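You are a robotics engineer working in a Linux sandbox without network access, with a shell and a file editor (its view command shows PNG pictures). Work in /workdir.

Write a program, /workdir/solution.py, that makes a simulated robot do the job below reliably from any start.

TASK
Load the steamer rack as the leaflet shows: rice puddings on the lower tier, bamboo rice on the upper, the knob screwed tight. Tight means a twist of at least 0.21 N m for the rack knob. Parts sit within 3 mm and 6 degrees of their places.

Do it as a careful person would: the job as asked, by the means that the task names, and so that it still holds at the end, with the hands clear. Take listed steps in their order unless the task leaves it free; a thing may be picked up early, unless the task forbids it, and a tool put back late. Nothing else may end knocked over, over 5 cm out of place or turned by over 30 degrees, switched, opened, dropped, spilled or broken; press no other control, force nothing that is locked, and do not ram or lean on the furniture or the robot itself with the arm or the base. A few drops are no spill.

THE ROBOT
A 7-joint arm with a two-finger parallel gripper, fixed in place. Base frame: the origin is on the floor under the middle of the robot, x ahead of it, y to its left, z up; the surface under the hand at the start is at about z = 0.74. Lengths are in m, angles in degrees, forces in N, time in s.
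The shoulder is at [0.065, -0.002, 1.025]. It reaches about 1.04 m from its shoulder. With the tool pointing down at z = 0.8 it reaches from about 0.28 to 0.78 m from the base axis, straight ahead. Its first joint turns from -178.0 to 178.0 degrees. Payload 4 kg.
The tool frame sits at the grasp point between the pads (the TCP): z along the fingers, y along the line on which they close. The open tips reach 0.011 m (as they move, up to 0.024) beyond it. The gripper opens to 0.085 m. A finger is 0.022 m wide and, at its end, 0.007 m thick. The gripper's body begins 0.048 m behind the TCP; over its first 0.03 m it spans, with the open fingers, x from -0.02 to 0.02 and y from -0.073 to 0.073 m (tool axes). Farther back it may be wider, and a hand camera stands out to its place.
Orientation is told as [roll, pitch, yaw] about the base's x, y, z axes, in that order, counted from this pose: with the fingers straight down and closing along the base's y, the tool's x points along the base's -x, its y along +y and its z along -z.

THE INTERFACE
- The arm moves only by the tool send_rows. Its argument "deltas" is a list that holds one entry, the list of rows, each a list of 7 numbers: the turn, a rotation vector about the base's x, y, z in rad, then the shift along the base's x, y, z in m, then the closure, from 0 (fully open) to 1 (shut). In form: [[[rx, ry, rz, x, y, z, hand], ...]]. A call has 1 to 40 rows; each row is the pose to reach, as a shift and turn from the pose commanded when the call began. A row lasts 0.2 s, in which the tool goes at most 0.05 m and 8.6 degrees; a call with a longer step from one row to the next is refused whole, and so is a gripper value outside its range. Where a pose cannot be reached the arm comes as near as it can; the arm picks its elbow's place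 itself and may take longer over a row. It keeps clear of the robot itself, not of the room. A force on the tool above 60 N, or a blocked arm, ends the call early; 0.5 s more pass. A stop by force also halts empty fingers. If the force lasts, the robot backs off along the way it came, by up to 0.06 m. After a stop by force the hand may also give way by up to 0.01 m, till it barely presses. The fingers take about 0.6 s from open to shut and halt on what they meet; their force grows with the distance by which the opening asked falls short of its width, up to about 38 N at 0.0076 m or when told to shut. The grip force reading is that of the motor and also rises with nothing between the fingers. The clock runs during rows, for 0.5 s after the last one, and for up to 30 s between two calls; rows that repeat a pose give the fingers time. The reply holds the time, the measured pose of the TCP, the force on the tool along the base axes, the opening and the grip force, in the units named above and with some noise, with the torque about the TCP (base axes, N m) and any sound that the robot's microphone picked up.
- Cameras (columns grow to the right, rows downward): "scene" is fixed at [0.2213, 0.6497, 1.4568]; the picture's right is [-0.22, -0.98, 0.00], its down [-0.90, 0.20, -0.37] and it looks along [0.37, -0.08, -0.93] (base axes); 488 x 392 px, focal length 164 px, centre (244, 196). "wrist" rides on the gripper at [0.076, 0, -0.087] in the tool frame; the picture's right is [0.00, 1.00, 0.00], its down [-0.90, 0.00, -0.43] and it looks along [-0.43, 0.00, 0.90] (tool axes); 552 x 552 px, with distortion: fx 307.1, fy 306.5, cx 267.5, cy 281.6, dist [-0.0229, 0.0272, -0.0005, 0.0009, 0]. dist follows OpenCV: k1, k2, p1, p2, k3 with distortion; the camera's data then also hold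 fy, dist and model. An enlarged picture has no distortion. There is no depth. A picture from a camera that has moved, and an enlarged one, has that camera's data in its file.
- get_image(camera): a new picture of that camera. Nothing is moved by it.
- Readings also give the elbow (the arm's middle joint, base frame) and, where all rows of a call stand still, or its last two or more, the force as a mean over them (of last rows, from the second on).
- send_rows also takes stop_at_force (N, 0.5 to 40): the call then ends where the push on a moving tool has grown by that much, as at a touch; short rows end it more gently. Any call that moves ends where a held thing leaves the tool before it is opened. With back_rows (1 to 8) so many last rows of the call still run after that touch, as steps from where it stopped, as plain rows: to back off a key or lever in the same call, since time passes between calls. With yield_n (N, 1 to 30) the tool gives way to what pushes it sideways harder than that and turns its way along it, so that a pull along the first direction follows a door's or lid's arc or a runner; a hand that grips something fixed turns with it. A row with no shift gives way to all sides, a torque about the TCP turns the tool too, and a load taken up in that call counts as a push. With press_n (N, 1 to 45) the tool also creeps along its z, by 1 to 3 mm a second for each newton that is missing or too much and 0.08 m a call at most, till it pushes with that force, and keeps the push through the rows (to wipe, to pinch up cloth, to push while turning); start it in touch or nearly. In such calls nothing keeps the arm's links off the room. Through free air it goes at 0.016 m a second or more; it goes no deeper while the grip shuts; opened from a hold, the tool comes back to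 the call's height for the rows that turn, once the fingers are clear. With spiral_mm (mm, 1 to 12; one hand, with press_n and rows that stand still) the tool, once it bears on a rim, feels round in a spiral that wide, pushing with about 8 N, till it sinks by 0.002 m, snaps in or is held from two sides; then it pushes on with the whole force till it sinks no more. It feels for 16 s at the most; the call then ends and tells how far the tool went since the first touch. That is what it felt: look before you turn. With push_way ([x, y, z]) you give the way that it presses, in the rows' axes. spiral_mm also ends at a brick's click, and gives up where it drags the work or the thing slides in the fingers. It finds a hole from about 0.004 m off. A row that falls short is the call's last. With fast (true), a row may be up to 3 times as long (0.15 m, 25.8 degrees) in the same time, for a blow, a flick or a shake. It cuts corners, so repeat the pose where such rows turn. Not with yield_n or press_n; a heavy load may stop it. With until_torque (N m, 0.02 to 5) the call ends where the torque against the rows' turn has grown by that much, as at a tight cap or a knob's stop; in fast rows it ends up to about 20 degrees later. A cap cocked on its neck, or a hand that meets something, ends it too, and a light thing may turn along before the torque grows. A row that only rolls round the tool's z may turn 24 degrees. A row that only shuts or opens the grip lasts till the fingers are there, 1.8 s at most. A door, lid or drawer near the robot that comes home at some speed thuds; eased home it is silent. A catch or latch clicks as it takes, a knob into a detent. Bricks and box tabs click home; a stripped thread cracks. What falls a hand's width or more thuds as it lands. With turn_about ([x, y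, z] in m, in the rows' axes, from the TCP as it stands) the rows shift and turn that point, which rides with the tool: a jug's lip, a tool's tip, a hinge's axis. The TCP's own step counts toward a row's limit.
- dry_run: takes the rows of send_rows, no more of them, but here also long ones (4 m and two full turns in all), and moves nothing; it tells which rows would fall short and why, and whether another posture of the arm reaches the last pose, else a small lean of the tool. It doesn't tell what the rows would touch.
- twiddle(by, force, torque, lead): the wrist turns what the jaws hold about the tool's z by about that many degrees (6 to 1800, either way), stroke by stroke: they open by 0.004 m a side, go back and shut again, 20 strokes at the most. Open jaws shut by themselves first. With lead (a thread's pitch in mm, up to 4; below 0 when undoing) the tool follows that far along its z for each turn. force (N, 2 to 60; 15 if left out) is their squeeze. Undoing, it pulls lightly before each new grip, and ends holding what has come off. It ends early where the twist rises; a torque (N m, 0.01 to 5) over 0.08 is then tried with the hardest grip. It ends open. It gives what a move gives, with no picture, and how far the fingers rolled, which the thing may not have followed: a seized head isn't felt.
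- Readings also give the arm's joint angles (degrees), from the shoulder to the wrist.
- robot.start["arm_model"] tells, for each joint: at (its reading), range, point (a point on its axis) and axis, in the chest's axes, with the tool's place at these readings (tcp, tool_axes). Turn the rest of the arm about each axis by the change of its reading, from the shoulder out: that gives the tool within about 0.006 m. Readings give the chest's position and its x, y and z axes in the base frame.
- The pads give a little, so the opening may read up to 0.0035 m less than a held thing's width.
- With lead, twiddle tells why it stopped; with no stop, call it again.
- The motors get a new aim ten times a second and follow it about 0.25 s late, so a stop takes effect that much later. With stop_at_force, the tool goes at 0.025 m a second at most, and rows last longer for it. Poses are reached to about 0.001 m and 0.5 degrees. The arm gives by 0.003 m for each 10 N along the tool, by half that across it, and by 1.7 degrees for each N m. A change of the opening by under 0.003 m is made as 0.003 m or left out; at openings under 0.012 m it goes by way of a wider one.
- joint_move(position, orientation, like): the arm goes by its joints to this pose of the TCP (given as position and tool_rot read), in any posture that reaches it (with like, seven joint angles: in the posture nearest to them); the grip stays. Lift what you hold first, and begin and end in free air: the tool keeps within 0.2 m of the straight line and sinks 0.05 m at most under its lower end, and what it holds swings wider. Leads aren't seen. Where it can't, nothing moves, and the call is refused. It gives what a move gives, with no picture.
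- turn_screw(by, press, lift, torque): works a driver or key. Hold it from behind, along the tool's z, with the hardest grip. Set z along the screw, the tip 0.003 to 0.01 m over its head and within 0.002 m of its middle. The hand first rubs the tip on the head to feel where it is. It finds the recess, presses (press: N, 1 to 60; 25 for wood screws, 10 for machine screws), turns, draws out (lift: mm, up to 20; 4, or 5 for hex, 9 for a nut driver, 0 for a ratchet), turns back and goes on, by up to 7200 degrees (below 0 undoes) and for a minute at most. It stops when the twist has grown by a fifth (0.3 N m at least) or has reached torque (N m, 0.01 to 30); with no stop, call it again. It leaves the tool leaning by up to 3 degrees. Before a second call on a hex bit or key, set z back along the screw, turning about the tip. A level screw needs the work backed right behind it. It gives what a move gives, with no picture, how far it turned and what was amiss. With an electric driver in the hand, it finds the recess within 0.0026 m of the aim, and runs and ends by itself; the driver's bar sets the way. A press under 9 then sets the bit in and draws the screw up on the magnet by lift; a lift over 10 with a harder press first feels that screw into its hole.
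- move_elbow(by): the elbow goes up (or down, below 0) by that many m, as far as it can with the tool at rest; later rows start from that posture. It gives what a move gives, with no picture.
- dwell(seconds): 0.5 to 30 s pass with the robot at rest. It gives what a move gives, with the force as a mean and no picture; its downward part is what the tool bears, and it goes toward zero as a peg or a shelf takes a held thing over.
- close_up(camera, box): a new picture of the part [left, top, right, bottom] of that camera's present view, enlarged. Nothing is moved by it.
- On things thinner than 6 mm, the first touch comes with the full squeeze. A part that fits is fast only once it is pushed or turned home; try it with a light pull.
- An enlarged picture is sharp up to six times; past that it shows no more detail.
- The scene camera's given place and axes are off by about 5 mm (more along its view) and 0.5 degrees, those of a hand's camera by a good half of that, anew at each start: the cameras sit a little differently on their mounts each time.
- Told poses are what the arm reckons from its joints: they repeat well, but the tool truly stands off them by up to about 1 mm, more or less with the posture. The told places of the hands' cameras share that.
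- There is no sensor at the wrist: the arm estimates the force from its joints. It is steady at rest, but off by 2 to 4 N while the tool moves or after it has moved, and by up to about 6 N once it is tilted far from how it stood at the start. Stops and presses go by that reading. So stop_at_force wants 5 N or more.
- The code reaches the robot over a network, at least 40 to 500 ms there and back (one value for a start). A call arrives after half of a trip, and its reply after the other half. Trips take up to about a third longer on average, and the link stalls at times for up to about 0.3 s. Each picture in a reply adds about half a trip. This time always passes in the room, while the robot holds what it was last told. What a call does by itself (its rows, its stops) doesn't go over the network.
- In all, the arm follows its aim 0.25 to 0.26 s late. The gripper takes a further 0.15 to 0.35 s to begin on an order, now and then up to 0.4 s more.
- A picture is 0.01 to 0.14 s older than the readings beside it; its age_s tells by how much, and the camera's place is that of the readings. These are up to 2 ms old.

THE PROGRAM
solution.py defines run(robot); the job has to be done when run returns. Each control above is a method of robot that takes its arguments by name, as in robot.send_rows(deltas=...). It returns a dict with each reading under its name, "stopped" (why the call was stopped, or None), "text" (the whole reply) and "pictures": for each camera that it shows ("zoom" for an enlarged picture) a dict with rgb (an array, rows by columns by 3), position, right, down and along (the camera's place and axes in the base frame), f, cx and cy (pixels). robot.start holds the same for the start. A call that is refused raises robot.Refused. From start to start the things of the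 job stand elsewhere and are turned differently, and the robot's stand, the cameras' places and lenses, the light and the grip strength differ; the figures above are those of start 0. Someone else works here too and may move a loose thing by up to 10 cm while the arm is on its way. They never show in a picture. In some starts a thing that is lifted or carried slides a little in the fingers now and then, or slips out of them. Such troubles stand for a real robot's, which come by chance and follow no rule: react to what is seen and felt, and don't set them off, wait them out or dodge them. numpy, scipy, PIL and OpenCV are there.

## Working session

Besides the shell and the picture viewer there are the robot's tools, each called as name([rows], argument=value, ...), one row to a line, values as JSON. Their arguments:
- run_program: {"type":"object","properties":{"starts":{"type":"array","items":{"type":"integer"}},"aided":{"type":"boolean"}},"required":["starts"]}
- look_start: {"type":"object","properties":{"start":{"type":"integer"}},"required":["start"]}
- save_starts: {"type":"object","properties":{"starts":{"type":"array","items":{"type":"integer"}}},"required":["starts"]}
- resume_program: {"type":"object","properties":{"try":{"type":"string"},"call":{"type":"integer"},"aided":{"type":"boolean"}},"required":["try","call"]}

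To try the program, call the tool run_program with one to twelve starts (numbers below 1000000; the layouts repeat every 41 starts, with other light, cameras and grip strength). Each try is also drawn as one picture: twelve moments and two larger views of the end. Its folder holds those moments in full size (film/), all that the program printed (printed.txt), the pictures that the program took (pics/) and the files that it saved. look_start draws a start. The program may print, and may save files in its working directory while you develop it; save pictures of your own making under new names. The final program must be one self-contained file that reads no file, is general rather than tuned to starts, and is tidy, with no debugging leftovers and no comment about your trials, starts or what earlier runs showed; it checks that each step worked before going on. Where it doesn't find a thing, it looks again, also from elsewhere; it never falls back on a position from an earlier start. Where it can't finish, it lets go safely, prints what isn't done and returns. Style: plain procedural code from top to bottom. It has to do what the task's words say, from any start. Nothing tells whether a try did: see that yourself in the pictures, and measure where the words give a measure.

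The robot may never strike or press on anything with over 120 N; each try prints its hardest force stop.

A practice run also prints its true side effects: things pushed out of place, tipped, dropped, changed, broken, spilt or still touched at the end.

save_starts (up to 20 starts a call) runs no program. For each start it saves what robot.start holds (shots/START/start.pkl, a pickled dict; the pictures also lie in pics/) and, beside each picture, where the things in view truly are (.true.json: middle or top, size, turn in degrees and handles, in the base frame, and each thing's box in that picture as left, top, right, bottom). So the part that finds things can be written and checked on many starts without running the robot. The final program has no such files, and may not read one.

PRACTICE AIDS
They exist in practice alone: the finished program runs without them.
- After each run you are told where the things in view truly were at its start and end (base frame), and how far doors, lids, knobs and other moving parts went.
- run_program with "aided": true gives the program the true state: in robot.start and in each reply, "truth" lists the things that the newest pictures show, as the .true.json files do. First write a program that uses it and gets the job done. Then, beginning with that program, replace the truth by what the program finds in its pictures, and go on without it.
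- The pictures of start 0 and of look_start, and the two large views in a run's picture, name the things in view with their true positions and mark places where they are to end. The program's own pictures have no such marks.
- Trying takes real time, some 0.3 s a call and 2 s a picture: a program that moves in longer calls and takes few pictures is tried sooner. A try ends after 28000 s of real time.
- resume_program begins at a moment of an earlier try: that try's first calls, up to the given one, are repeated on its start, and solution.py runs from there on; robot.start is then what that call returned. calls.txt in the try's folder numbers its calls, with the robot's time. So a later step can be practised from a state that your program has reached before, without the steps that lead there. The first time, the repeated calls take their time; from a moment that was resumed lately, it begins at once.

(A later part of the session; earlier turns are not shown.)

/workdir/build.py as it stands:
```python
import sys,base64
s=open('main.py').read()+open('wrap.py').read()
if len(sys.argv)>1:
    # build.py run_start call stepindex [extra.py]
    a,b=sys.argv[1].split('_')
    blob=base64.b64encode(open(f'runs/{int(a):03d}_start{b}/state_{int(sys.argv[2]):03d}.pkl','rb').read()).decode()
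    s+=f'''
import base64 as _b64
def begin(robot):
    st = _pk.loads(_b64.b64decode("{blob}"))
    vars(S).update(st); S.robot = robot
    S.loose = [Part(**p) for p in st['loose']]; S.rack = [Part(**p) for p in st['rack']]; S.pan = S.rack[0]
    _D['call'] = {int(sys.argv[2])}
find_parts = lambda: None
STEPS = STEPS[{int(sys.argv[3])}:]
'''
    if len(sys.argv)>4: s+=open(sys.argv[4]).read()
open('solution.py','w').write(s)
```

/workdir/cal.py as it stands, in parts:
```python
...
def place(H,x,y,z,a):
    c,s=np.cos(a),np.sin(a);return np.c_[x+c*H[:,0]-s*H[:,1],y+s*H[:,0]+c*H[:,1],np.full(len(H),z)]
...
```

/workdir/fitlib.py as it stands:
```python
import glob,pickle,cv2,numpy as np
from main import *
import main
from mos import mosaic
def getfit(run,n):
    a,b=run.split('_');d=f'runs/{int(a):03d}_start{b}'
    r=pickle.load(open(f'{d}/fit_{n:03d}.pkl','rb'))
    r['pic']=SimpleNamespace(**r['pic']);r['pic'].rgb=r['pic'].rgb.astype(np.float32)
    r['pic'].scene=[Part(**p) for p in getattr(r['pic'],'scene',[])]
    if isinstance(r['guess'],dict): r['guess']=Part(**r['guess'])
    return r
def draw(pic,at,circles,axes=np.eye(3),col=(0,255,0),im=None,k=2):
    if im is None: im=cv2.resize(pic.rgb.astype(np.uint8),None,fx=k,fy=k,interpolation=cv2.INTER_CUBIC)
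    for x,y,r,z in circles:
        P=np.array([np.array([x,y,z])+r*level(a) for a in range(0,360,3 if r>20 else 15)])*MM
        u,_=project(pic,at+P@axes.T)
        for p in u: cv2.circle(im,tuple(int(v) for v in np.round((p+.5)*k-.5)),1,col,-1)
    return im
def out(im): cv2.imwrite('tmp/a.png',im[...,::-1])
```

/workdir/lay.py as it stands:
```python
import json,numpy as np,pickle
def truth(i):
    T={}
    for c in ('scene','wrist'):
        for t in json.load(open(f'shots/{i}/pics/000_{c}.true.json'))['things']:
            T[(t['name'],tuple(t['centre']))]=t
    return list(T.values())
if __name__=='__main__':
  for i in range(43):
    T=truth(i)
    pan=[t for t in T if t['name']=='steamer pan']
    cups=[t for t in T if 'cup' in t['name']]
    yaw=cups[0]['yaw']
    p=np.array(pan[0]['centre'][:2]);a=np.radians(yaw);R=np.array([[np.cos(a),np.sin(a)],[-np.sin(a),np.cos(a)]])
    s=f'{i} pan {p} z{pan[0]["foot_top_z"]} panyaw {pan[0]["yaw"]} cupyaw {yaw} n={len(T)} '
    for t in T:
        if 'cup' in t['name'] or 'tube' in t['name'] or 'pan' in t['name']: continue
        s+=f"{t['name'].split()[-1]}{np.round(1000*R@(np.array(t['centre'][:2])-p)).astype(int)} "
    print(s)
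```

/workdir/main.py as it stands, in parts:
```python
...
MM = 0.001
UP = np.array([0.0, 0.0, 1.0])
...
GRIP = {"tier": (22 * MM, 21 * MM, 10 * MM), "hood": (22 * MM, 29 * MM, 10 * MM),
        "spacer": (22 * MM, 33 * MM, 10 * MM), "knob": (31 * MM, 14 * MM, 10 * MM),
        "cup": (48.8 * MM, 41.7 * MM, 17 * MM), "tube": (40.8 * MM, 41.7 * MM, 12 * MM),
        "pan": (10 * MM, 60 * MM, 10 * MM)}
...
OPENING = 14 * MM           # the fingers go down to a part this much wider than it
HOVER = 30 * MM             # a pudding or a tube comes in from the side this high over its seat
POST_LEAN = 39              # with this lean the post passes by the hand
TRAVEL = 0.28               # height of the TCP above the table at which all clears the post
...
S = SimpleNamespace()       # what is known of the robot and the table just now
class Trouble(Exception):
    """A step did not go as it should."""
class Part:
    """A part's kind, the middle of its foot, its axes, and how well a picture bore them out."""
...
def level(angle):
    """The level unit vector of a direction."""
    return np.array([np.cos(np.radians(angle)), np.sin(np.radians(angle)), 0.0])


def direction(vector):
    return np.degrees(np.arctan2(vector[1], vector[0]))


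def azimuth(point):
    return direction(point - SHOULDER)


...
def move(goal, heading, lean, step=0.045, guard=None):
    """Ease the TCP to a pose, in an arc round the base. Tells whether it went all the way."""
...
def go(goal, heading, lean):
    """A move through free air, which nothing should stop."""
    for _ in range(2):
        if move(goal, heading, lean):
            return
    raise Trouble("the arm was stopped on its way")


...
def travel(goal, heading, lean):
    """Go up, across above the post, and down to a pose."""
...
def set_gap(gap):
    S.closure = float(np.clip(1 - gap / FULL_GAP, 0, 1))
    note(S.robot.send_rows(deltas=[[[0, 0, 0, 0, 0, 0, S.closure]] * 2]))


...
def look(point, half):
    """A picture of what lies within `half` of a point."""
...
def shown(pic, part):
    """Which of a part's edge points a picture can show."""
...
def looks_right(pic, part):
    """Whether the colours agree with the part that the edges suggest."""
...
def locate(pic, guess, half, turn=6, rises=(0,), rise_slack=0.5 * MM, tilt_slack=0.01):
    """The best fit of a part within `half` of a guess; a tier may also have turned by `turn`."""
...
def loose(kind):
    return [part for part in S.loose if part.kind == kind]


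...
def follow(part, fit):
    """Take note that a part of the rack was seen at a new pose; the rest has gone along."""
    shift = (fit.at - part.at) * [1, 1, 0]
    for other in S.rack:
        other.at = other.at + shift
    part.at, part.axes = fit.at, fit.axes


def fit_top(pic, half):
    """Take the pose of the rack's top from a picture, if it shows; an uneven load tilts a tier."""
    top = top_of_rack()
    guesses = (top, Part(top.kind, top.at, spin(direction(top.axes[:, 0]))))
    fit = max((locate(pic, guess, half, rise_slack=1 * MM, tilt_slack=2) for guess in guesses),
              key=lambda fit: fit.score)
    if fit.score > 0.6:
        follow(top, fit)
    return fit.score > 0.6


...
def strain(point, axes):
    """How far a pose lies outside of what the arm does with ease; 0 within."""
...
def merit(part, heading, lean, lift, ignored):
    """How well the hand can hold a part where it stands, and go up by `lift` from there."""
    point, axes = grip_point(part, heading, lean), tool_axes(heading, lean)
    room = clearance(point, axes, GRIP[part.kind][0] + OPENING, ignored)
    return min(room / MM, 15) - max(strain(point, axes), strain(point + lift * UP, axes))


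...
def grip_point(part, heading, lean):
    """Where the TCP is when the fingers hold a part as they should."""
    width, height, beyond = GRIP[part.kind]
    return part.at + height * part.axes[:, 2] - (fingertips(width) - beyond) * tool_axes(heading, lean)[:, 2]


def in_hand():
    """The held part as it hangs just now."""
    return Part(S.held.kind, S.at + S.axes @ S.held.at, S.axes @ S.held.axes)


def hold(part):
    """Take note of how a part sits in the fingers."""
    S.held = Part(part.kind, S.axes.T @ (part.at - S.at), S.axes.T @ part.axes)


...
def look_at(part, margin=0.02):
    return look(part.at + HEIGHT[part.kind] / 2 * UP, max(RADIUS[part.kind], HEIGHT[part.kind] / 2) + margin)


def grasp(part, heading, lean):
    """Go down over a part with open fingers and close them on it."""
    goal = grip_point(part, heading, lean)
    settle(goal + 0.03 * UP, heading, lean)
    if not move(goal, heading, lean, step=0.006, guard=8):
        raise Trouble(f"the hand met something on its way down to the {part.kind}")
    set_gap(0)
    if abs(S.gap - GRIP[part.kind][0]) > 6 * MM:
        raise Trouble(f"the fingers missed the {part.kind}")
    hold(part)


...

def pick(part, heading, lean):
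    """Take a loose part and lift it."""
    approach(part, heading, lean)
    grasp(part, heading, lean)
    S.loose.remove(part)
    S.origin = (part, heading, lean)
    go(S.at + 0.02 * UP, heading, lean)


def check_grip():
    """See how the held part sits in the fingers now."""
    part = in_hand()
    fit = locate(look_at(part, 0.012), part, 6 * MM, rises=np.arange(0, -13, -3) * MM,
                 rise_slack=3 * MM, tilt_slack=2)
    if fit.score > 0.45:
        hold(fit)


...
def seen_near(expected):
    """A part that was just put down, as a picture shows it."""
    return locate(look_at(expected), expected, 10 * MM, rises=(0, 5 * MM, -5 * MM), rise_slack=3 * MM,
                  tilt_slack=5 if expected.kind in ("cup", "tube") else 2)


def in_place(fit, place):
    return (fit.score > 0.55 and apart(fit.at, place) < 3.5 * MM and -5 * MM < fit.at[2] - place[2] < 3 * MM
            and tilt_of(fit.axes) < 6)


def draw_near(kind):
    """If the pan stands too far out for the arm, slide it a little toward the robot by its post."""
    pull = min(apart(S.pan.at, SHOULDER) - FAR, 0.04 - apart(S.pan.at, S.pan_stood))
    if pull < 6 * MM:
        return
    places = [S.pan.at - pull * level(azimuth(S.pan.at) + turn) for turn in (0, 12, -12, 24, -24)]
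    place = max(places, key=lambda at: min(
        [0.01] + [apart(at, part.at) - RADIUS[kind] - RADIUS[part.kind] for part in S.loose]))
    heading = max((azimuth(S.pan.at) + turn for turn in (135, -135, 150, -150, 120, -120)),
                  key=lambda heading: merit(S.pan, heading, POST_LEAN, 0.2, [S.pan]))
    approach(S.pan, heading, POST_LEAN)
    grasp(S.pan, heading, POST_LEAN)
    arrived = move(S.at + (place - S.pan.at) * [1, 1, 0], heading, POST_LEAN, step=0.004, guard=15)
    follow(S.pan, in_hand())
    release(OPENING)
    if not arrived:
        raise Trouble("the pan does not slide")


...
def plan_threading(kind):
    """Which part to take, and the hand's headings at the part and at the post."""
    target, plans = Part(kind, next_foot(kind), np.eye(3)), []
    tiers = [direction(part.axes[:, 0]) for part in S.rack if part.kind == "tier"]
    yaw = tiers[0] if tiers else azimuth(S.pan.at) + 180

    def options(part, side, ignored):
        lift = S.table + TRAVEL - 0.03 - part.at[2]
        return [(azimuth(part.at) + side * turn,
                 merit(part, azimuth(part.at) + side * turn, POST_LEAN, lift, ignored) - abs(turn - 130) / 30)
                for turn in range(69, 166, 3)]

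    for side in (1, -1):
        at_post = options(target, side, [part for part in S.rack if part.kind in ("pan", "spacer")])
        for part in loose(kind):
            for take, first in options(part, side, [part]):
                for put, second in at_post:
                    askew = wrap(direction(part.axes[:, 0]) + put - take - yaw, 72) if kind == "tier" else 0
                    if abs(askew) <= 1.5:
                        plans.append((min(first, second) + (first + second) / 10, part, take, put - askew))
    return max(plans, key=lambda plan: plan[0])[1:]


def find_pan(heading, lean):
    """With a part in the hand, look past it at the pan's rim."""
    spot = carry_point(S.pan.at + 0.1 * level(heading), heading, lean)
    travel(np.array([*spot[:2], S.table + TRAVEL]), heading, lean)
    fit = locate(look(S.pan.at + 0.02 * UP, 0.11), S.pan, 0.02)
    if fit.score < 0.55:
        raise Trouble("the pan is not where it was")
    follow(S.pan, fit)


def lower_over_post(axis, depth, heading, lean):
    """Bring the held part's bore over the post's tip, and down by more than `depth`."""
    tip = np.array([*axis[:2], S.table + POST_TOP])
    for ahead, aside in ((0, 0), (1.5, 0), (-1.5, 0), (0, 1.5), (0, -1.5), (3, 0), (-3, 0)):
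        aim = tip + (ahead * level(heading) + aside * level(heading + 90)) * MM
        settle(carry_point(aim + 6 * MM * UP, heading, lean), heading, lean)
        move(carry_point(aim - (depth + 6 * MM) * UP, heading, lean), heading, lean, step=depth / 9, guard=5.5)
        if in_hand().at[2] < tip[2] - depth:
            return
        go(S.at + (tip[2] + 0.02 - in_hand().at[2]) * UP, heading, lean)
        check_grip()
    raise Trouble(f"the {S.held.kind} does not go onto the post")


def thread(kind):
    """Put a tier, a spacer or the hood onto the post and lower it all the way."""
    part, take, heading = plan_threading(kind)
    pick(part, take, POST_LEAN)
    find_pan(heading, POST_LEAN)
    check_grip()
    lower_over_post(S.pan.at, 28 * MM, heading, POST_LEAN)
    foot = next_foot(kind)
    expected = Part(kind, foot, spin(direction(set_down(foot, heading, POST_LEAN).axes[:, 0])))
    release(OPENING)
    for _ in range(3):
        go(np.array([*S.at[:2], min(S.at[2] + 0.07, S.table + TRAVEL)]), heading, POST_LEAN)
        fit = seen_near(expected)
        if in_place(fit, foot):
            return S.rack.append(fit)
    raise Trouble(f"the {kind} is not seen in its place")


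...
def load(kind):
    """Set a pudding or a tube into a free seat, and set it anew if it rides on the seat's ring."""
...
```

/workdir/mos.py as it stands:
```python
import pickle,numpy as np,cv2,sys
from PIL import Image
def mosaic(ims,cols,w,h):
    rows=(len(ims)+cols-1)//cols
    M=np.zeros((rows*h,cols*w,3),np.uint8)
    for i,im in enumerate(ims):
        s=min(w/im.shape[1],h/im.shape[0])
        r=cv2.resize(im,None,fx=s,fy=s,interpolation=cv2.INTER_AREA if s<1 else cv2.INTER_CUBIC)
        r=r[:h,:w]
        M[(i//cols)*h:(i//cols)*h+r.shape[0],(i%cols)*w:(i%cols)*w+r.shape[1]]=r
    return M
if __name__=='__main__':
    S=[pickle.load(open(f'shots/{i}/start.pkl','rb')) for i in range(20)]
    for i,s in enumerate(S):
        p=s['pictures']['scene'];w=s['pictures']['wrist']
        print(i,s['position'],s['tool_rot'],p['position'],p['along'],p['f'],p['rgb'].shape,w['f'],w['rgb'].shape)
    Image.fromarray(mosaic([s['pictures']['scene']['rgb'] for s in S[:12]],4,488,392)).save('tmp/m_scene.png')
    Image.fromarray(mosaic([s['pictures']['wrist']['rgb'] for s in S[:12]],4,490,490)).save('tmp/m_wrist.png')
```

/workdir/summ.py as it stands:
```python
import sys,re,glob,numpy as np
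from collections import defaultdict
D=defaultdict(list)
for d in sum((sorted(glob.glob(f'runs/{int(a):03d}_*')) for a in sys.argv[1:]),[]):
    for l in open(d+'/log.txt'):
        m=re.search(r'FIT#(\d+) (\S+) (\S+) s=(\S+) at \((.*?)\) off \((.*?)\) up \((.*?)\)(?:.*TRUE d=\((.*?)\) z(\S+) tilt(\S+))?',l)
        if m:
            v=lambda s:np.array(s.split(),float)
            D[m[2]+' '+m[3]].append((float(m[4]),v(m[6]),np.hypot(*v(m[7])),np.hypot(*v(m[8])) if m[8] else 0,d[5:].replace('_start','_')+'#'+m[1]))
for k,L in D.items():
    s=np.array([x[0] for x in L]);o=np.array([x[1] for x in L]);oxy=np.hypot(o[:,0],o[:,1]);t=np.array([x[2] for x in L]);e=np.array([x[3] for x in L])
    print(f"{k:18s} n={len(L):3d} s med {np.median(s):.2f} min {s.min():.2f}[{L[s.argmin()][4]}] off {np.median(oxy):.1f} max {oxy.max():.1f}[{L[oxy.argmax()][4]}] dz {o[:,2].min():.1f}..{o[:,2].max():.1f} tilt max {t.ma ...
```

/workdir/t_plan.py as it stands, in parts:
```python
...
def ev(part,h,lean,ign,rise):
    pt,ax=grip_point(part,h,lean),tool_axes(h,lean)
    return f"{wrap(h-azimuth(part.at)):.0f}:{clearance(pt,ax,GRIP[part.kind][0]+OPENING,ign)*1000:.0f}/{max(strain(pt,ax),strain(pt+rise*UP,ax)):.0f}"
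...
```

```bash
cd /workdir && cat > ed.py <<'E'
s=open('main.py').read()
def rep(a,b,n=1):
    global s
    assert s.count(a)==n,(s.count(a),a)
    s=s.replace(a,b)
def between(a,b,new):
    global s
    i=s.index(a); j=s.index(b,i) if b else len(s)
    s=s[:i]+new+s[j:]
def save(): open('main.py','w').write(s)
E
python - <<'E'
from ed import *
between('def grasp(part, heading, lean):','def pick(part','''def descend(part, height, heading, lean):
    """Go down gently until the open fingers are this high above their hold on a part."""
    if not move(grip_point(part, heading, lean) + height * UP, heading, lean, step=0.004, guard=7):
        raise Trouble(f"the hand met something on its way down to the {part.kind}")


def approach(part, heading, lean):
    """Bring the open fingers above a part, and see twice on the way down just where it stands."""
    set_gap(GRIP[part.kind][0] + OPENING)
    travel(grip_point(part, heading, lean) + 0.07 * UP, heading, lean)
    for height in (0.03, 0):
        pic = look_at(part)
        fit = locate(pic, part, 0.012, rise_slack=1 * MM)
        if fit.score < 0.5 or not looks_right(pic, fit):
            raise Trouble(f"the {part.kind} is not where it was")
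        part.at, part.axes = fit.at, fit.axes
        descend(part, height, heading, lean)


def grasp(part):
    """Close the fingers on a part that stands between them."""
    set_gap(0)
    if abs(S.gap - GRIP[part.kind][0]) > 6 * MM:
        raise Trouble(f"the fingers missed the {part.kind}")
    hold(part)


''')
rep('''    grasp(part, heading, lean)
    S.loose.remove(part)''','''    grasp(part)
    S.loose.remove(part)''')
rep('''    grasp(S.pan, heading, POST_LEAN)
''','''    grasp(S.pan)
''')
rep('''    follow(S.pan, in_hand())
''','''    S.pan.at = np.array([*in_hand().at[:2], S.pan.at[2]])
''')
rep('''                grasp(part, heading, lean)
''','''                go(grip_point(part, heading, lean) + HOVER * UP, heading, lean)
                descend(part, 0, heading, lean)
                grasp(part)
''')
rep('if pull < 6 * MM:','if pull < 8 * MM:')
rep('''    fit = locate(look_at(part, 0.012), part, 6 * MM, rises=np.arange(0, -13, -3) * MM,
                 rise_slack=3 * MM, tilt_slack=2)''','''    fit = locate(look_at(part, 0.012), part, 6 * MM, turn=36, rises=np.arange(0, -13, -3) * MM,
                 rise_slack=3 * MM, tilt_slack=2)''')
rep('''    return locate(look_at(expected), expected, 10 * MM, rises=(0, 5 * MM, -5 * MM), rise_slack=3 * MM,
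                  tilt_slack''','''    return locate(look_at(expected), expected, 10 * MM, turn=36, rises=(0, 5 * MM, -5 * MM), rise_slack=3 * MM,
                  tilt_slack''')
rep('-5 * MM < fit.at[2] - place[2] < 3 * MM','-5 * MM < fit.at[2] - place[2] < 4 * MM')
rep('''    fit = max((locate(pic, guess, half, rise_slack=1 * MM, tilt_slack=2) for guess in guesses),
              key=lambda fit: fit.score)''','''    fit = max((locate(pic, guess, half, rise_slack=1 * MM, tilt_slack=0.01 if top is S.pan else 2)
               for guess in guesses), key=lambda fit: fit.score)''')
rep('''    return min(room / MM, 15) - max(strain(point, axes), strain(point + lift * UP, axes))''',
'''    return min(room / MM, 3 * room / MM, 15) - max(strain(point, axes), strain(point + lift * UP, axes))''')
rep('''    def options(part, side, ignored):
        lift = S.table + TRAVEL - 0.03 - part.at[2]
''','''    def options(part, side, lift, ignored):
''')
rep('''        at_post = options(target, side, [part for part in S.rack if part.kind in ("pan", "spacer")])''',
'''        at_post = options(target, side, S.table + TRAVEL - 0.03 - target.at[2],
                          [part for part in S.rack if part.kind in ("pan", "spacer")])''')
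rep('options(part, side, [part]):','options(part, side, 0.07, [part]):')
between('def find_pan(heading, lean):','def lower_over_post','''def find_pan(heading):
    """Look at the pan's rim as the hand will stand at the post, unless a wide part in the hand hides it."""
    travel(S.pan.at * [1, 1, 0] + 0.11 * level(heading) + (S.table + TRAVEL) * UP, heading, POST_LEAN)
    pic = look(S.pan.at + 0.02 * UP, 0.11)
    if S.held and shown(pic, S.pan).mean() < 0.2:
        return
    fit = locate(pic, S.pan, 0.02)
    if fit.score < 0.55:
        raise Trouble("the pan is not where it was")
    follow(S.pan, fit)


''')
rep('''    pick(part, take, POST_LEAN)
    find_pan(heading, POST_LEAN)
''','''    if kind != "spacer":
        find_pan(heading)
    pick(part, take, POST_LEAN)
    find_pan(heading)
''')
save()
E
cat > t_10.py <<'E'
import pickle,glob,numpy as np
from main import *
from t_plan import ev
st=pickle.load(open(sorted(glob.glob('runs/017_start10/state_*.pkl'))[-1],'rb'))
vars(S).update(st); S.loose=[Part(**p) for p in st['loose']]; S.rack=[Part(**p) for p in st['rack']]; S.pan=S.rack[0]
p,take,put=plan_threading('spacer'); print(p.at,ev(p,take,39,[p],.07))
print([ev(p,azimuth(p.at)+t,39,[p],.07) for t in range(123,166,6)])
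E
python t_10.py; python t_plan.py 13 12 5 | grep -o "[TSH]\[[^]]*\]" | tr '\n' ' '
```

```text
[0.66701953 0.63172227 0.74031104] 150:15/0
['123:10/188', '129:14/128', '135:18/71', '141:21/19', '147:22/1', '153:6/0', '159:-8/0', '165:-18/0']
T[126:49/0 134:53/0] S[-126:15/0 -138:10/0] T[144:18/0 116:31/0] S[129:56/0 144:9/0] H[129:70/0 129:21/0] T[126:64/0 132:43/0] S[-141:16/0 -138:10/0] T[-156:20/68 -129:31/0] S[-147:15/0 -144:9/0] H[135:17/0 129:21/0] T[120:46/0 141:33/0] S[129:22/0 138:10/0] T[147:19/57 144:31/0] S[-120:66/0 -144:9/0] H[135:16/0 129:21/0] 
```

```bash
cd /workdir && python - <<'E'
from ed import *
rep("if fit.score < 0.5 or not looks_right(pic, fit):","if fit.score < 0.5 or height and not looks_right(pic, fit):")
save()
E
python build.py; python -m pyflakes main.py; python - <<'E'
import time
from fitlib import *
for run,n in (('17_2',12),('17_2',16),('17_12',9)):
    r=getfit(run,n); t=time.time()
    f=locate(r['pic'],r['guess'],*r['a'],**{**r['k'],'turn':36}); print(f.score,(f.at-r['guess'].at)*1000,direction(f.axes[:,0]),time.time()-t)
E
cat > tr.sh <<'E'
#!/bin/bash
# tr.sh run : troubles of a run with the last fit before each
for d in runs/$(printf %03d $1)_start*; do grep -q TROUBLE $d/log.txt && { echo "== $d"; grep -B${2:-2} TROUBLE $d/log.txt | cut -c1-${3:-190}; }; done
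E
chmod +x tr.sh
```

```text
0.6227540007941881 [-0.94167758  1.87666468 -0.12788866] 24.16459541503199 2.5993261337280273
0.8672201889858562 [-0.46678225  1.3020448   0.38361383] 24.11561366875453 1.656435489654541
0.6136232654375888 [0.38693987 0.34811102 0.35424863] 13.361864549518796 2.36118483543396
python3.13: No module named pyflakes
```

run_program(starts=[2,10,21,1,3,4,7,8,9,11], aided=true)

```text
start 2: the program ran to its end; ended at 1243 s after 464 calls; force stops 0; side effects: none; picture: runs/018_start2/film.png
truly, at the start (base frame, m): steamer pan middle [0.396, 0.41, 0.843], turned -43.0 degrees; steamer tier middle [0.191, 0.386, 0.754], turned -45.0 degrees; rice pudding cup middle [0.391, 0.13, 0.765], turned -48.0 degrees; rice pudding cup middle [0.501, 0.009, 0.765], turned -48.0 degrees; rice pudding cup middle [0.503, 0.122, 0.765], turned -48.0 degrees; rice pudding cup middle [0.561, 0.174, 0.765], turned -48.0 degrees; rice pudding cup middle [0.564, 0.287, 0.765], turned -48.0 degrees; brass spacer middle [0.258, 0.272, 0.76], turned -19.0 degrees; steamer tier middle [0.249, 0.652, 0.754], turned 132.0 degrees; bamboo rice tube middle [0.446, 0.07, 0.77], turned -48.0 degrees; bamboo rice tube middle [0.448, 0.183, 0.77], turned -48.0 degrees; bamboo rice tube middle [0.559, 0.061, 0.77], turned -48.0 degrees; bamboo rice tube middle [0.506, 0.235, 0.77], turned -48.0 degrees; bamboo rice tube middle [0.616, 0.114, 0.77], turned -48.0 degrees; brass spacer middle [0.078, 0.34, 0.76], turned -142.0 degrees; drip hood middle [0.039, 0.556, 0.757], turned -55.0 degrees
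truly, at the end (base frame, m): steamer pan middle [0.397, 0.41, 0.843], turned -43.0 degrees; steamer tier middle [0.398, 0.409, 0.85], turned -40.0 degrees; rice pudding cup middle [0.343, 0.431, 0.792], turned -9.0 degrees; rice pudding cup middle [0.361, 0.365, 0.792], turned -22.0 degrees; steamer tier middle [0.396, 0.411, 0.782], turned 104.0 degrees; bamboo rice tube middle [0.344, 0.43, 0.865], turned 4.0 degrees; drip hood middle [0.397, 0.409, 0.913], turned -97.0 degrees; rack knob middle [0.397, 0.41, 0.942], turned -152.0 degrees
The rack is loaded and its knob is tight.
calls 464 clock 1242.9

start 10: the program ran to its end; ended at 1380 s after 490 calls; force stops 0; side effects: none; picture: runs/018_start10/film.png
truly, at the start (base frame, m): steamer pan middle [0.535, 0.443, 0.843], turned -45.0 degrees; steamer tier middle [0.33, 0.464, 0.754], turned -46.0 degrees; rice pudding cup middle [0.54, 0.217, 0.765], turned -50.0 degrees; rice pudding cup middle [0.645, 0.092, 0.765], turned -50.0 degrees; rice pudding cup middle [0.652, 0.205, 0.765], turned -50.0 degrees; rice pudding cup middle [0.712, 0.255, 0.765], turned -50.0 degrees; rice pudding cup middle [0.719, 0.368, 0.765], turned -50.0 degrees; brass spacer middle [0.381, 0.348, 0.76], turned 179.0 degrees; steamer tier middle [0.448, 0.694, 0.754], turned -141.0 degrees; bamboo rice tube middle [0.593, 0.154, 0.77], turned -50.0 degrees; bamboo rice tube middle [0.599, 0.267, 0.77], turned -50.0 degrees; bamboo rice tube middle [0.705, 0.142, 0.77], turned -50.0 degrees; bamboo rice tube middle [0.659, 0.317, 0.77], turned -50.0 degrees; bamboo rice tube middle [0.765, 0.192, 0.77], turned -50.0 degrees; brass spacer middle [0.621, 0.597, 0.76], turned -132.0 degrees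; drip hood middle [0.171, 0.597, 0.757], turned 35.0 degrees
truly, at the end (base frame, m): steamer pan middle [0.535, 0.444, 0.843], turned -45.0 degrees; steamer tier middle [0.536, 0.443, 0.782], turned -48.0 degrees; rice pudding cup middle [0.486, 0.472, 0.792], turned -23.0 degrees; steamer tier middle [0.534, 0.444, 0.85], turned 169.0 degrees; bamboo rice tube middle [0.484, 0.471, 0.865], turned -27.0 degrees; drip hood middle [0.535, 0.444, 0.913], turned -1.0 degrees; rack knob middle [0.535, 0.444, 0.942], turned 141.0 degrees
cup: the cup is not where it was
The rack is loaded and its knob is tight.
calls 490 clock 1379.4

start 21: the program ran to its end; ended at 1351 s after 475 calls; force stops 0; side effects: none; picture: runs/018_start21/film.png
truly, at the start (base frame, m): steamer pan middle [0.418, 0.606, 0.843], turned -46.0 degrees; steamer tier middle [0.18, 0.588, 0.754], turned -42.0 degrees; rice pudding cup middle [0.396, 0.33, 0.765], turned -45.0 degrees; rice pudding cup middle [0.513, 0.215, 0.765], turned -45.0 degrees; rice pudding cup middle [0.509, 0.328, 0.765], turned -45.0 degrees; rice pudding cup middle [0.564, 0.384, 0.765], turned -45.0 degrees; rice pudding cup middle [0.56, 0.497, 0.765], turned -45.0 degrees; steamer tier middle [0.245, 0.851, 0.754], turned 32.0 degrees; bamboo rice tube middle [0.454, 0.273, 0.77], turned -45.0 degrees; bamboo rice tube middle [0.451, 0.386, 0.77], turned -45.0 degrees; bamboo rice tube middle [0.568, 0.271, 0.77], turned -45.0 degrees; bamboo rice tube middle [0.505, 0.441, 0.77], turned -45.0 degrees; bamboo rice tube middle [0.622, 0.326, 0.77], turned -45.0 degrees; brass spacer middle [0.367, 0.742, 0.76], turned -179.0 degrees; drip hood middle [0.043, 0.735, 0.757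], turned -42.0 degrees; rack knob middle [0.232, 0.464, 0.752], turned -16.0 degrees
truly, at the end (base frame, m): steamer pan middle [0.399, 0.572, 0.843], turned -46.0 degrees; steamer tier middle [0.4, 0.571, 0.782], turned -31.0 degrees; rice pudding cup middle [0.343, 0.584, 0.792], turned -13.0 degrees; steamer tier middle [0.399, 0.572, 0.85], turned 42.0 degrees; bamboo rice tube middle [0.343, 0.583, 0.865], turned -23.0 degrees; drip hood middle [0.4, 0.572, 0.913], turned -77.0 degrees; rack knob middle [0.399, 0.572, 0.942], turned 163.0 degrees
The rack is loaded and its knob is tight.
calls 475 clock 1351.3

start 1: the program ran to its end; ended at 1287 s after 452 calls; force stops 0; side effects: none; picture: runs/018_start1/film.png
truly, at the start (base frame, m): steamer pan middle [0.485, 0.384, 0.843], turned -46.0 degrees; steamer tier middle [0.301, 0.316, 0.754], turned -42.0 degrees; rice pudding cup middle [0.484, 0.13, 0.765], turned -45.0 degrees; rice pudding cup middle [0.601, 0.015, 0.765], turned -45.0 degrees; rice pudding cup middle [0.597, 0.128, 0.765], turned -45.0 degrees; rice pudding cup middle [0.652, 0.184, 0.765], turned -45.0 degrees; rice pudding cup middle [0.648, 0.297, 0.765], turned -45.0 degrees; brass spacer middle [0.365, 0.172, 0.76], turned 121.0 degrees; steamer tier middle [0.335, 0.625, 0.754], turned 49.0 degrees; bamboo rice tube middle [0.543, 0.073, 0.77], turned -45.0 degrees; bamboo rice tube middle [0.539, 0.186, 0.77], turned -45.0 degrees; bamboo rice tube middle [0.656, 0.071, 0.77], turned -45.0 degrees; bamboo rice tube middle [0.594, 0.241, 0.77], turned -45.0 degrees; bamboo rice tube middle [0.71, 0.126, 0.77], turned -45.0 degrees; brass spacer middle [0.347, 0.121, 0.76], turned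 56.0 degrees; drip hood middle [0.148, 0.485, 0.757], turned -54.0 degrees
truly, at the end (base frame, m): steamer pan middle [0.485, 0.384, 0.843], turned -46.0 degrees; steamer tier middle [0.486, 0.384, 0.782], turned -48.0 degrees; rice pudding cup middle [0.443, 0.347, 0.792], turned -19.0 degrees; steamer tier middle [0.486, 0.384, 0.85], turned 24.0 degrees; bamboo rice tube middle [0.443, 0.346, 0.865], turned -26.0 degrees; drip hood middle [0.486, 0.384, 0.913], turned -91.0 degrees; rack knob middle [0.485, 0.384, 0.942], turned 63.0 degrees
The rack is loaded and its knob is tight.
calls 452 clock 1286.7

start 3: the program did not end by itself; ended at 129 s after 54 calls; force stops 0; side effects: none; picture: runs/018_start3/film.png
truly, at the start (base frame, m): steamer pan middle [0.444, 0.469, 0.843], turned -47.0 degrees; steamer tier middle [0.202, 0.491, 0.754], turned -46.0 degrees; rice pudding cup middle [0.443, 0.219, 0.765], turned -46.0 degrees; rice pudding cup middle [0.558, 0.102, 0.765], turned -46.0 degrees; rice pudding cup middle [0.557, 0.215, 0.765], turned -46.0 degrees; rice pudding cup middle [0.612, 0.269, 0.765], turned -46.0 degrees; rice pudding cup middle [0.61, 0.383, 0.765], turned -46.0 degrees; brass spacer middle [0.293, 0.592, 0.76], turned -128.0 degrees; steamer tier middle [0.368, 0.75, 0.754], turned -71.0 degrees; bamboo rice tube middle [0.501, 0.16, 0.77], turned -46.0 degrees; bamboo rice tube middle [0.499, 0.273, 0.77], turned -46.0 degrees; bamboo rice tube middle [0.614, 0.156, 0.77], turned -46.0 degrees; bamboo rice tube middle [0.555, 0.328, 0.77], turned -46.0 degrees; bamboo rice tube middle [0.67, 0.211, 0.77], turned -46.0 degrees; brass spacer middle [0.322, 0.419, 0.76], turned -125.0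 degrees; drip hood middle [0.09, 0.668, 0.757], turned -51.0 degrees
truly, at the end (base frame, m): steamer pan middle [0.444, 0.469, 0.843], turned -47.0 degrees; steamer tier middle [0.202, 0.491, 0.754], turned -46.0 degrees; rice pudding cup middle [0.443, 0.219, 0.765], turned -46.0 degrees; rice pudding cup middle [0.558, 0.102, 0.765], turned -46.0 degrees; rice pudding cup middle [0.557, 0.215, 0.765], turned -46.0 degrees; rice pudding cup middle [0.612, 0.269, 0.765], turned -46.0 degrees; rice pudding cup middle [0.61, 0.383, 0.765], turned -46.0 degrees; brass spacer middle [0.293, 0.592, 0.76], turned -128.0 degrees; steamer tier middle [0.368, 0.75, 0.754], turned -71.0 degrees; bamboo rice tube middle [0.501, 0.16, 0.77], turned -46.0 degrees; bamboo rice tube middle [0.499, 0.273, 0.77], turned -46.0 degrees; bamboo rice tube middle [0.614, 0.156, 0.77], turned -46.0 degrees; bamboo rice tube middle [0.555, 0.328, 0.77], turned -46.0 degrees; bamboo rice tube middle [0.67, 0.211, 0.77], turned -46.0 degrees; brass spacer middle [0.322, 0.419, 0.76], turned -125.0 degrees; drip hood middle [0.09, 0.668, 0.757], turned -51.0 degrees

start 4: the program ran to its end; ended at 1193 s after 463 calls; force stops 0; side effects: none; picture: runs/018_start4/film.png
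truly, at the start (base frame, m): steamer pan middle [0.533, 0.415, 0.843], turned -38.0 degrees; steamer tier middle [0.297, 0.422, 0.754], turned -45.0 degrees; rice pudding cup middle [0.525, 0.16, 0.765], turned -46.0 degrees; rice pudding cup middle [0.639, 0.042, 0.765], turned -46.0 degrees; rice pudding cup middle [0.638, 0.155, 0.765], turned -46.0 degrees; rice pudding cup middle [0.694, 0.21, 0.765], turned -46.0 degrees; rice pudding cup middle [0.693, 0.323, 0.765], turned -46.0 degrees; brass spacer middle [0.442, 0.221, 0.76], turned -108.0 degrees; steamer tier middle [0.432, 0.685, 0.754], turned 129.0 degrees; bamboo rice tube middle [0.582, 0.101, 0.77], turned -46.0 degrees; bamboo rice tube middle [0.581, 0.214, 0.77], turned -46.0 degrees; bamboo rice tube middle [0.695, 0.096, 0.77], turned -46.0 degrees; bamboo rice tube middle [0.637, 0.268, 0.77], turned -46.0 degrees; bamboo rice tube middle [0.751, 0.151, 0.77], turned -46.0 degrees; brass spacer middle [0.418, 0.304, 0.76], turned 121.0 degrees; drip hood middle [0.17, 0.597, 0.757], turned 111.0 degrees
truly, at the end (base frame, m): steamer pan middle [0.533, 0.415, 0.843], turned -39.0 degrees; steamer tier middle [0.535, 0.414, 0.85], turned -47.0 degrees; steamer tier middle [0.534, 0.416, 0.782], turned 97.0 degrees; drip hood middle [0.533, 0.415, 0.913], turned 72.0 degrees; rack knob middle [0.533, 0.415, 0.942], turned 64.0 degrees
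The rack is loaded and its knob is tight.
calls 463 clock 1193.4

start 7: the program ran to its end; ended at 1163 s after 447 calls; force stops 0; side effects: none; picture: runs/018_start7/film.png
truly, at the start (base frame, m): steamer pan middle [0.434, 0.469, 0.843], turned -46.0 degrees; steamer tier middle [0.213, 0.495, 0.754], turned -41.0 degrees; rice pudding cup middle [0.434, 0.206, 0.765], turned -40.0 degrees; rice pudding cup middle [0.559, 0.1, 0.765], turned -40.0 degrees; rice pudding cup middle [0.547, 0.213, 0.765], turned -40.0 degrees; rice pudding cup middle [0.597, 0.272, 0.765], turned -40.0 degrees; rice pudding cup middle [0.584, 0.385, 0.765], turned -40.0 degrees; brass spacer middle [0.341, 0.604, 0.76], turned 50.0 degrees; steamer tier middle [0.299, 0.761, 0.754], turned -19.0 degrees; bamboo rice tube middle [0.497, 0.153, 0.77], turned -40.0 degrees; bamboo rice tube middle [0.484, 0.265, 0.77], turned -40.0 degrees; bamboo rice tube middle [0.61, 0.16, 0.77], turned -40.0 degrees; bamboo rice tube middle [0.534, 0.325, 0.77], turned -40.0 degrees; bamboo rice tube middle [0.66, 0.219, 0.77], turned -40.0 degrees; brass spacer middle [0.303, 0.33, 0.76], turned -37.0 degrees; drip hood middle [0.072, 0.652, 0.757], turned -40.0 degrees
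truly, at the end (base frame, m): steamer pan middle [0.434, 0.469, 0.843], turned -46.0 degrees; steamer tier middle [0.435, 0.468, 0.85], turned -40.0 degrees; rice pudding cup middle [0.396, 0.426, 0.792], turned -32.0 degrees; steamer tier middle [0.435, 0.469, 0.782], turned -41.0 degrees; drip hood middle [0.434, 0.47, 0.913], turned -77.0 degrees; rack knob middle [0.434, 0.469, 0.942], turned 120.0 degrees
The rack is loaded and its knob is tight.
calls 447 clock 1163.2

start 8: the program ran to its end; ended at 1192 s after 458 calls; force stops 0; side effects: none; picture: runs/018_start8/film.png
truly, at the start (base frame, m): steamer pan middle [0.465, 0.416, 0.843], turned -42.0 degrees; steamer tier middle [0.233, 0.389, 0.754], turned -46.0 degrees; rice pudding cup middle [0.454, 0.13, 0.765], turned -49.0 degrees; rice pudding cup middle [0.56, 0.006, 0.765], turned -49.0 degrees; rice pudding cup middle [0.566, 0.119, 0.765], turned -49.0 degrees; rice pudding cup middle [0.626, 0.169, 0.765], turned -49.0 degrees; rice pudding cup middle [0.632, 0.282, 0.765], turned -49.0 degrees; brass spacer middle [0.305, 0.247, 0.76], turned 9.0 degrees; steamer tier middle [0.418, 0.651, 0.754], turned -44.0 degrees; bamboo rice tube middle [0.507, 0.068, 0.77], turned -49.0 degrees; bamboo rice tube middle [0.513, 0.181, 0.77], turned -49.0 degrees; bamboo rice tube middle [0.62, 0.056, 0.77], turned -49.0 degrees; bamboo rice tube middle [0.572, 0.232, 0.77], turned -49.0 degrees; bamboo rice tube middle [0.679, 0.107, 0.77], turned -49.0 degrees; brass spacer middle [0.342, 0.204, 0.76], turned 28.0 degrees; drip hood middle [0.12, 0.559, 0.757], turned -50.0 degrees
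truly, at the end (base frame, m): steamer pan middle [0.465, 0.415, 0.843], turned -42.0 degrees; steamer tier middle [0.465, 0.415, 0.85], turned -45.0 degrees; rice pudding cup middle [0.425, 0.374, 0.792], turned -17.0 degrees; steamer tier middle [0.465, 0.415, 0.782], turned -44.0 degrees; bamboo rice tube middle [0.425, 0.376, 0.865], turned -26.0 degrees; drip hood middle [0.465, 0.416, 0.913], turned -88.0 degrees; rack knob middle [0.465, 0.415, 0.942], turned 7.0 degrees
The rack is loaded and its knob is tight.
calls 458 clock 1192.4

start 9: the program ran to its end; ended at 1217 s after 453 calls; force stops 0; side effects: none; picture: runs/018_start9/film.png
truly, at the start (base frame, m): steamer pan middle [0.358, 0.479, 0.843], turned -45.0 degrees; steamer tier middle [0.155, 0.492, 0.754], turned -45.0 degrees; rice pudding cup middle [0.356, 0.248, 0.765], turned -48.0 degrees; rice pudding cup middle [0.467, 0.127, 0.765], turned -48.0 degrees; rice pudding cup middle [0.469, 0.24, 0.765], turned -48.0 degrees; rice pudding cup middle [0.526, 0.293, 0.765], turned -48.0 degrees; rice pudding cup middle [0.528, 0.406, 0.765], turned -48.0 degrees; brass spacer middle [0.24, 0.378, 0.76], turned -99.0 degrees; steamer tier middle [0.222, 0.786, 0.754], turned 169.0 degrees; bamboo rice tube middle [0.411, 0.188, 0.77], turned -48.0 degrees; bamboo rice tube middle [0.413, 0.301, 0.77], turned -48.0 degrees; bamboo rice tube middle [0.524, 0.18, 0.77], turned -48.0 degrees; bamboo rice tube middle [0.471, 0.354, 0.77], turned -48.0 degrees; bamboo rice tube middle [0.582, 0.233, 0.77], turned -48.0 degrees; brass spacer middle [0.367, 0.667, 0.76], turned -146.0 degrees; drip hood middle [0.009, 0.659, 0.757], turned -49.0 degrees
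truly, at the end (base frame, m): steamer pan middle [0.358, 0.479, 0.843], turned -45.0 degrees; steamer tier middle [0.359, 0.478, 0.782], turned -41.0 degrees; rice pudding cup middle [0.306, 0.502, 0.792], turned -17.0 degrees; rice pudding cup middle [0.32, 0.436, 0.792], turned -44.0 degrees; steamer tier middle [0.358, 0.479, 0.85], turned 177.0 degrees; bamboo rice tube middle [0.323, 0.435, 0.865], turned -25.0 degrees; drip hood middle [0.359, 0.478, 0.913], turned -92.0 degrees; rack knob middle [0.358, 0.479, 0.942], turned 128.0 degrees; pudding tray middle [0.497, 0.267, 0.746], turned -48.0 degrees
The rack is loaded and its knob is tight.
calls 453 clock 1216.9

start 11: the program ran to its end; ended at 1370 s after 490 calls; force stops 0; side effects: none; picture: runs/018_start11/film.png
truly, at the start (base frame, m): steamer pan middle [0.535, 0.443, 0.843], turned -45.0 degrees; steamer tier middle [0.343, 0.478, 0.754], turned -49.0 degrees; rice pudding cup middle [0.533, 0.202, 0.765], turned -49.0 degrees; rice pudding cup middle [0.641, 0.079, 0.765], turned -49.0 degrees; rice pudding cup middle [0.646, 0.192, 0.765], turned -49.0 degrees; rice pudding cup middle [0.705, 0.243, 0.765], turned -49.0 degrees; rice pudding cup middle [0.709, 0.356, 0.765], turned -49.0 degrees; brass spacer middle [0.274, 0.377, 0.76], turned 38.0 degrees; steamer tier middle [0.477, 0.749, 0.754], turned 91.0 degrees; bamboo rice tube middle [0.587, 0.14, 0.77], turned -49.0 degrees; bamboo rice tube middle [0.592, 0.253, 0.77], turned -49.0 degrees; bamboo rice tube middle [0.7, 0.13, 0.77], turned -49.0 degrees; bamboo rice tube middle [0.651, 0.305, 0.77], turned -49.0 degrees; bamboo rice tube middle [0.759, 0.181, 0.77], turned -49.0 degrees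; brass spacer middle [0.449, 0.278, 0.76], turned 70.0 degrees; drip hood middle [0.174, 0.634, 0.757], turned -43.0 degrees
truly, at the end (base frame, m): steamer pan middle [0.536, 0.444, 0.843], turned -45.0 degrees; steamer tier middle [0.537, 0.444, 0.782], turned -48.0 degrees; drip hood middle [0.536, 0.444, 0.913], turned -77.0 degrees; rack knob middle [0.536, 0.444, 0.942], turned 12.0 degrees
cup: the cup is not where it was
The rack is loaded and its knob is tight.
calls 490 clock 1369.8
```

```bash
cd /workdir; ls runs/018_start3; tail -8 runs/018_start3/log.txt | cut -c1-220; cat runs/018_start3/printed.txt | tail; tail -4 runs/018_start3/calls.txt | cut -c1-200; ./tr.sh 18 3; python summ.py 18 | cut -c1-170
```

```text
calls.txt
film
film.png
fit_001.pkl
fit_002.pkl
fit_003.pkl
fit_004.pkl
fit_005.pkl
fit_006.pkl
fit_007.pkl
fit_008.pkl
fit_009.pkl
log.txt
ov_001.jpg
ov_002.jpg
ov_003.jpg
ov_004.jpg
ov_005.jpg
ov_006.jpg
ov_007.jpg
ov_008.jpg
ov_009.jpg
pics
printed.txt
solution.py
state_043.pkl
[ 46  109.5] >> pick tier(368.0 751.2 740.7) 208.7 39
[ 47  111.5] send_rows n=2 d=(0.0 0.0 0.0) h=0.58  -> (336.6 490.1 280.3) err (0.2 -0.2 -0.3) F (-0.3 0.0 1.0) T (-0.08 -0.03 -0.18) gap 36.0/0 j (81 35 1 76 40 75 76) 
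[ 48  113.9] send_rows n=9 d=(-37.8 103.7 0.4) h=0.58  -> (298.7 592.9 281.2) err (-0.1 -0.9 0.5) F (-3.0 0.6 -1.6) T (0.11 -0.47 -0.25) gap 36.5/0 j (77 31 -8 82 46 51 100) 
[ 49  116.0] send_rows n=7 d=(61.8 154.2 -0.5) h=0.58  -> (360.6 747.2 280.4) err (0.1 0.1 -0.3) F (-0.8 1.2 -0.7) T (-0.09 0.05 -0.27) gap 36.0/0 j (76 58 -11 32 42 69 121) 
[ 50  118.0] send_rows n=7 d=(-0.1 -0.1 -178.1) h=0.58  -> (360.8 747.1 102.2) err (0.3 0.0 -0.1) F (-2.2 0.8 -0.2) T (0.08 -0.08 -0.35) gap 36.0/0 j (77 64 -5 49 47 49 104) 
[ 51  118.0]   FIT#8 approach tier s=0.86 at (368.3 750.7 1.1) off (0.2 -0.5 0.5) up (0.0 -0.0) yaw 54.9 TRUE d=(0.3 0.7) z0 tilt0 yaw-71.0
[ 52  122.4] send_rows n=16 d=(-0.1 -0.5 -39.4) h=0.58 {'stop_at_force': 7} -> (360.5 746.9 62.7) err (-0.2 0.3 -0.1) F (-1.4 1.0 1.1) T (-0.17 0.01 -0.29) gap 36.0/0 j (77 67 -4 50 48 45 101) 
[ 53  122.4]   FIT#9 approach tier s=0.76 at (368.4 750.6 1.0) off (0.2 -0.1 -0.2) up (0.0 -0.0) yaw 54.9 TRUE d=(0.4 0.6) z0 tilt0 yaw-71.0
51 118.1 s close_up
52 122.4 s send_rows
53 122.5 s close_up
54 128.6 s send_rows
== runs/018_start10
[ 72  197.7]   FIT#13 approach cup s=0.95 at (540.4 217.1 4.0) off (-0.5 0.5 0.2) up (-0.0 -0.0) yaw -0.0 TRUE d=(0.4 0.1) z4 tilt0 yaw-50.0
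[ 73  202.9] send_rows n=16 d=(0.7 -0.3 -38.8) h=0.26 {'stop_at_force': 7} -> (540.6 216.8 80.0) err (0.4 -0.4 0.7) F (0.2 2.2 -1.8) T (-0.54 -0.01 0.04) gap 63.3/0 j (-0 51 -47 90 46 57 107
[ 74  202.9]   FIT#14 approach cup s=0.19 at (547.4 207.5 3.3) off (7.0 -9.6 -0.7) up (-0.0 -0.0) yaw 0.0 TRUE d=(-16.6 9.5) z4 tilt0 yaw-49.0
[ 74  202.9] !! TROUBLE the cup is not where it was
== runs/018_start11
[ 73  196.3]   FIT#13 approach cup s=0.93 at (533.6 204.2 4.7) off (-0.3 0.6 0.8) up (-0.0 -0.0) yaw -0.0 TRUE d=(0.6 2.2) z4 tilt0 yaw-49.0
[ 74  201.8] send_rows n=16 d=(0.3 0.3 -38.5) h=0.26 {'stop_at_force': 7} -> (533.9 204.1 80.0) err (0.5 -0.2 0.0) F (-0.4 -1.6 1.6) T (0.14 0.00 -0.04) gap 63.7/0 j (-1 50 -45 92 46 55 107)
[ 75  201.8]   FIT#14 approach cup s=0.23 at (531.5 206.0 4.6) off (-2.1 1.8 -0.1) up (-0.0 0.0) yaw 0.0 TRUE d=(-45.5 5.0) z4 tilt0 yaw-47.0
[ 75  201.8] !! TROUBLE the cup is not where it was
calibrate tier     n= 60 s med 0.92 min 0.85[018_1#6] off 4.3 max 8.3[018_1#6] dz -2.8..8.7 tilt max 0.7[018_3#1] true max 8.9
find_pan pan       n= 68 s med 0.92 min 0.72[018_8#10] off 0.4 max 1.5[018_8#7] dz -0.7..1.4 tilt max 0.0[018_1#7] true max 3.4
approach tier      n= 38 s med 0.82 min 0.74[018_21#67] off 0.3 max 2.0[018_21#10] dz -0.2..0.6 tilt max 0.0[018_1#8] true max 3.0
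check_grip tier    n= 18 s med 0.61 min 0.59[018_11#71] off 0.7 max 2.9[018_9#11] dz -0.6..0.6 tilt max 0.6[018_7#11] true max 3.4
seen_near tier     n= 18 s med 0.85 min 0.83[018_11#72] off 0.6 max 1.0[018_10#12] dz -0.1..0.5 tilt max 0.3[018_7#12] true max 3.1
approach cup       n= 94 s med 0.95 min 0.19[018_10#14] off 0.4 max 11.9[018_10#14] dz -0.7..0.9 tilt max 0.0[018_1#13] true max 45.8
fit_top tier       n=364 s med 0.91 min 0.49[018_2#54] off 0.4 max 1.1[018_7#24] dz -0.9..0.7 tilt max 3.5[018_21#103] true max 3.5
check_grip cup     n= 90 s med 0.81 min 0.75[018_11#21] off 0.7 max 2.5[018_9#29] dz -1.5..1.5 tilt max 3.6[018_9#29] true max 2.3
seen_near cup      n= 45 s med 0.92 min 0.84[018_11#25] off 0.6 max 1.4[018_21#59] dz -2.6..0.4 tilt max 2.4[018_21#32] true max 2.5
approach spacer    n= 36 s med 0.92 min 0.81[018_10#119] off 0.4 max 1.7[018_10#118] dz -0.7..0.2 tilt max 0.0[018_1#58] true max 2.3
check_grip spacer  n= 18 s med 0.81 min 0.76[018_9#61] off 0.8 max 2.1[018_8#61] dz -2.7..0.7 tilt max 1.8[018_9#117] true max 2.7
seen_near spacer   n= 18 s med 0.86 min 0.82[018_11#66] off 0.5 max 1.4[018_21#120] dz -0.8..0.2 tilt max 0.8[018_21#64] true max 2.6
approach tube      n= 90 s med 0.96 min 0.91[018_11#92] off 0.3 max 1.8[018_11#109] dz -0.4..0.9 tilt max 0.0[018_1#69] true max 2.5
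check_grip tube    n= 90 s med 0.85 min 0.78[018_1#85] off 0.7 max 2.9[018_7#82] dz -1.0..1.2 tilt max 0.8[018_2#94] true max 2.7
seen_near tube     n= 45 s med 0.93 min 0.89[018_10#81] off 0.6 max 1.6[018_7#113] dz -3.0..1.0 tilt max 3.2[018_21#97] true max 2.5
approach hood      n= 18 s med 0.88 min 0.83[018_11#124] off 0.4 max 1.0[018_9#120] dz -0.2..0.4 tilt max 0.0[018_1#120] true max 2.6
check_grip hood    n=  9 s med 0.73 min 0.63[018_21#124] off 1.5 max 2.2[018_21#124] dz -1.3..0.1 tilt max 1.0[018_10#127] true max 2.0
seen_near hood     n=  9 s med 0.77 min 0.69[018_11#127] off 0.4 max 1.1[018_4#123] dz 0.0..0.4 tilt max 0.9[018_4#123] true max 2.6
approach knob      n= 18 s med 0.84 min 0.76[018_4#124] off 0.7 max 2.2[018_21#126] dz -0.1..1.7 tilt max 0.0[018_1#125] true max 1.6
fit_top hood       n= 18 s med 0.83 min 0.76[018_1#127] off 0.3 max 0.6[018_2#126] dz -0.3..0.4 tilt max 0.9[018_4#126] true max 2.4
check_grip knob    n=  9 s med 0.84 min 0.80[018_8#129] off 1.8 max 4.6[018_8#129] dz -2.5..-0.5 tilt max 2.0[018_4#128] true max 1.8
seen_near knob     n=  9 s med 0.77 min 0.69[018_10#134] off 0.4 max 0.9[018_9#129] dz 0.8..2.1 tilt max 1.8[018_1#130] true max 1.3
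approach pan       n=  2 s med 0.80 min 0.78[018_21#7] off 0.4 max 0.6[018_21#7] dz -0.1..1.2 tilt max 0.0[018_21#7] true max 1.3
```

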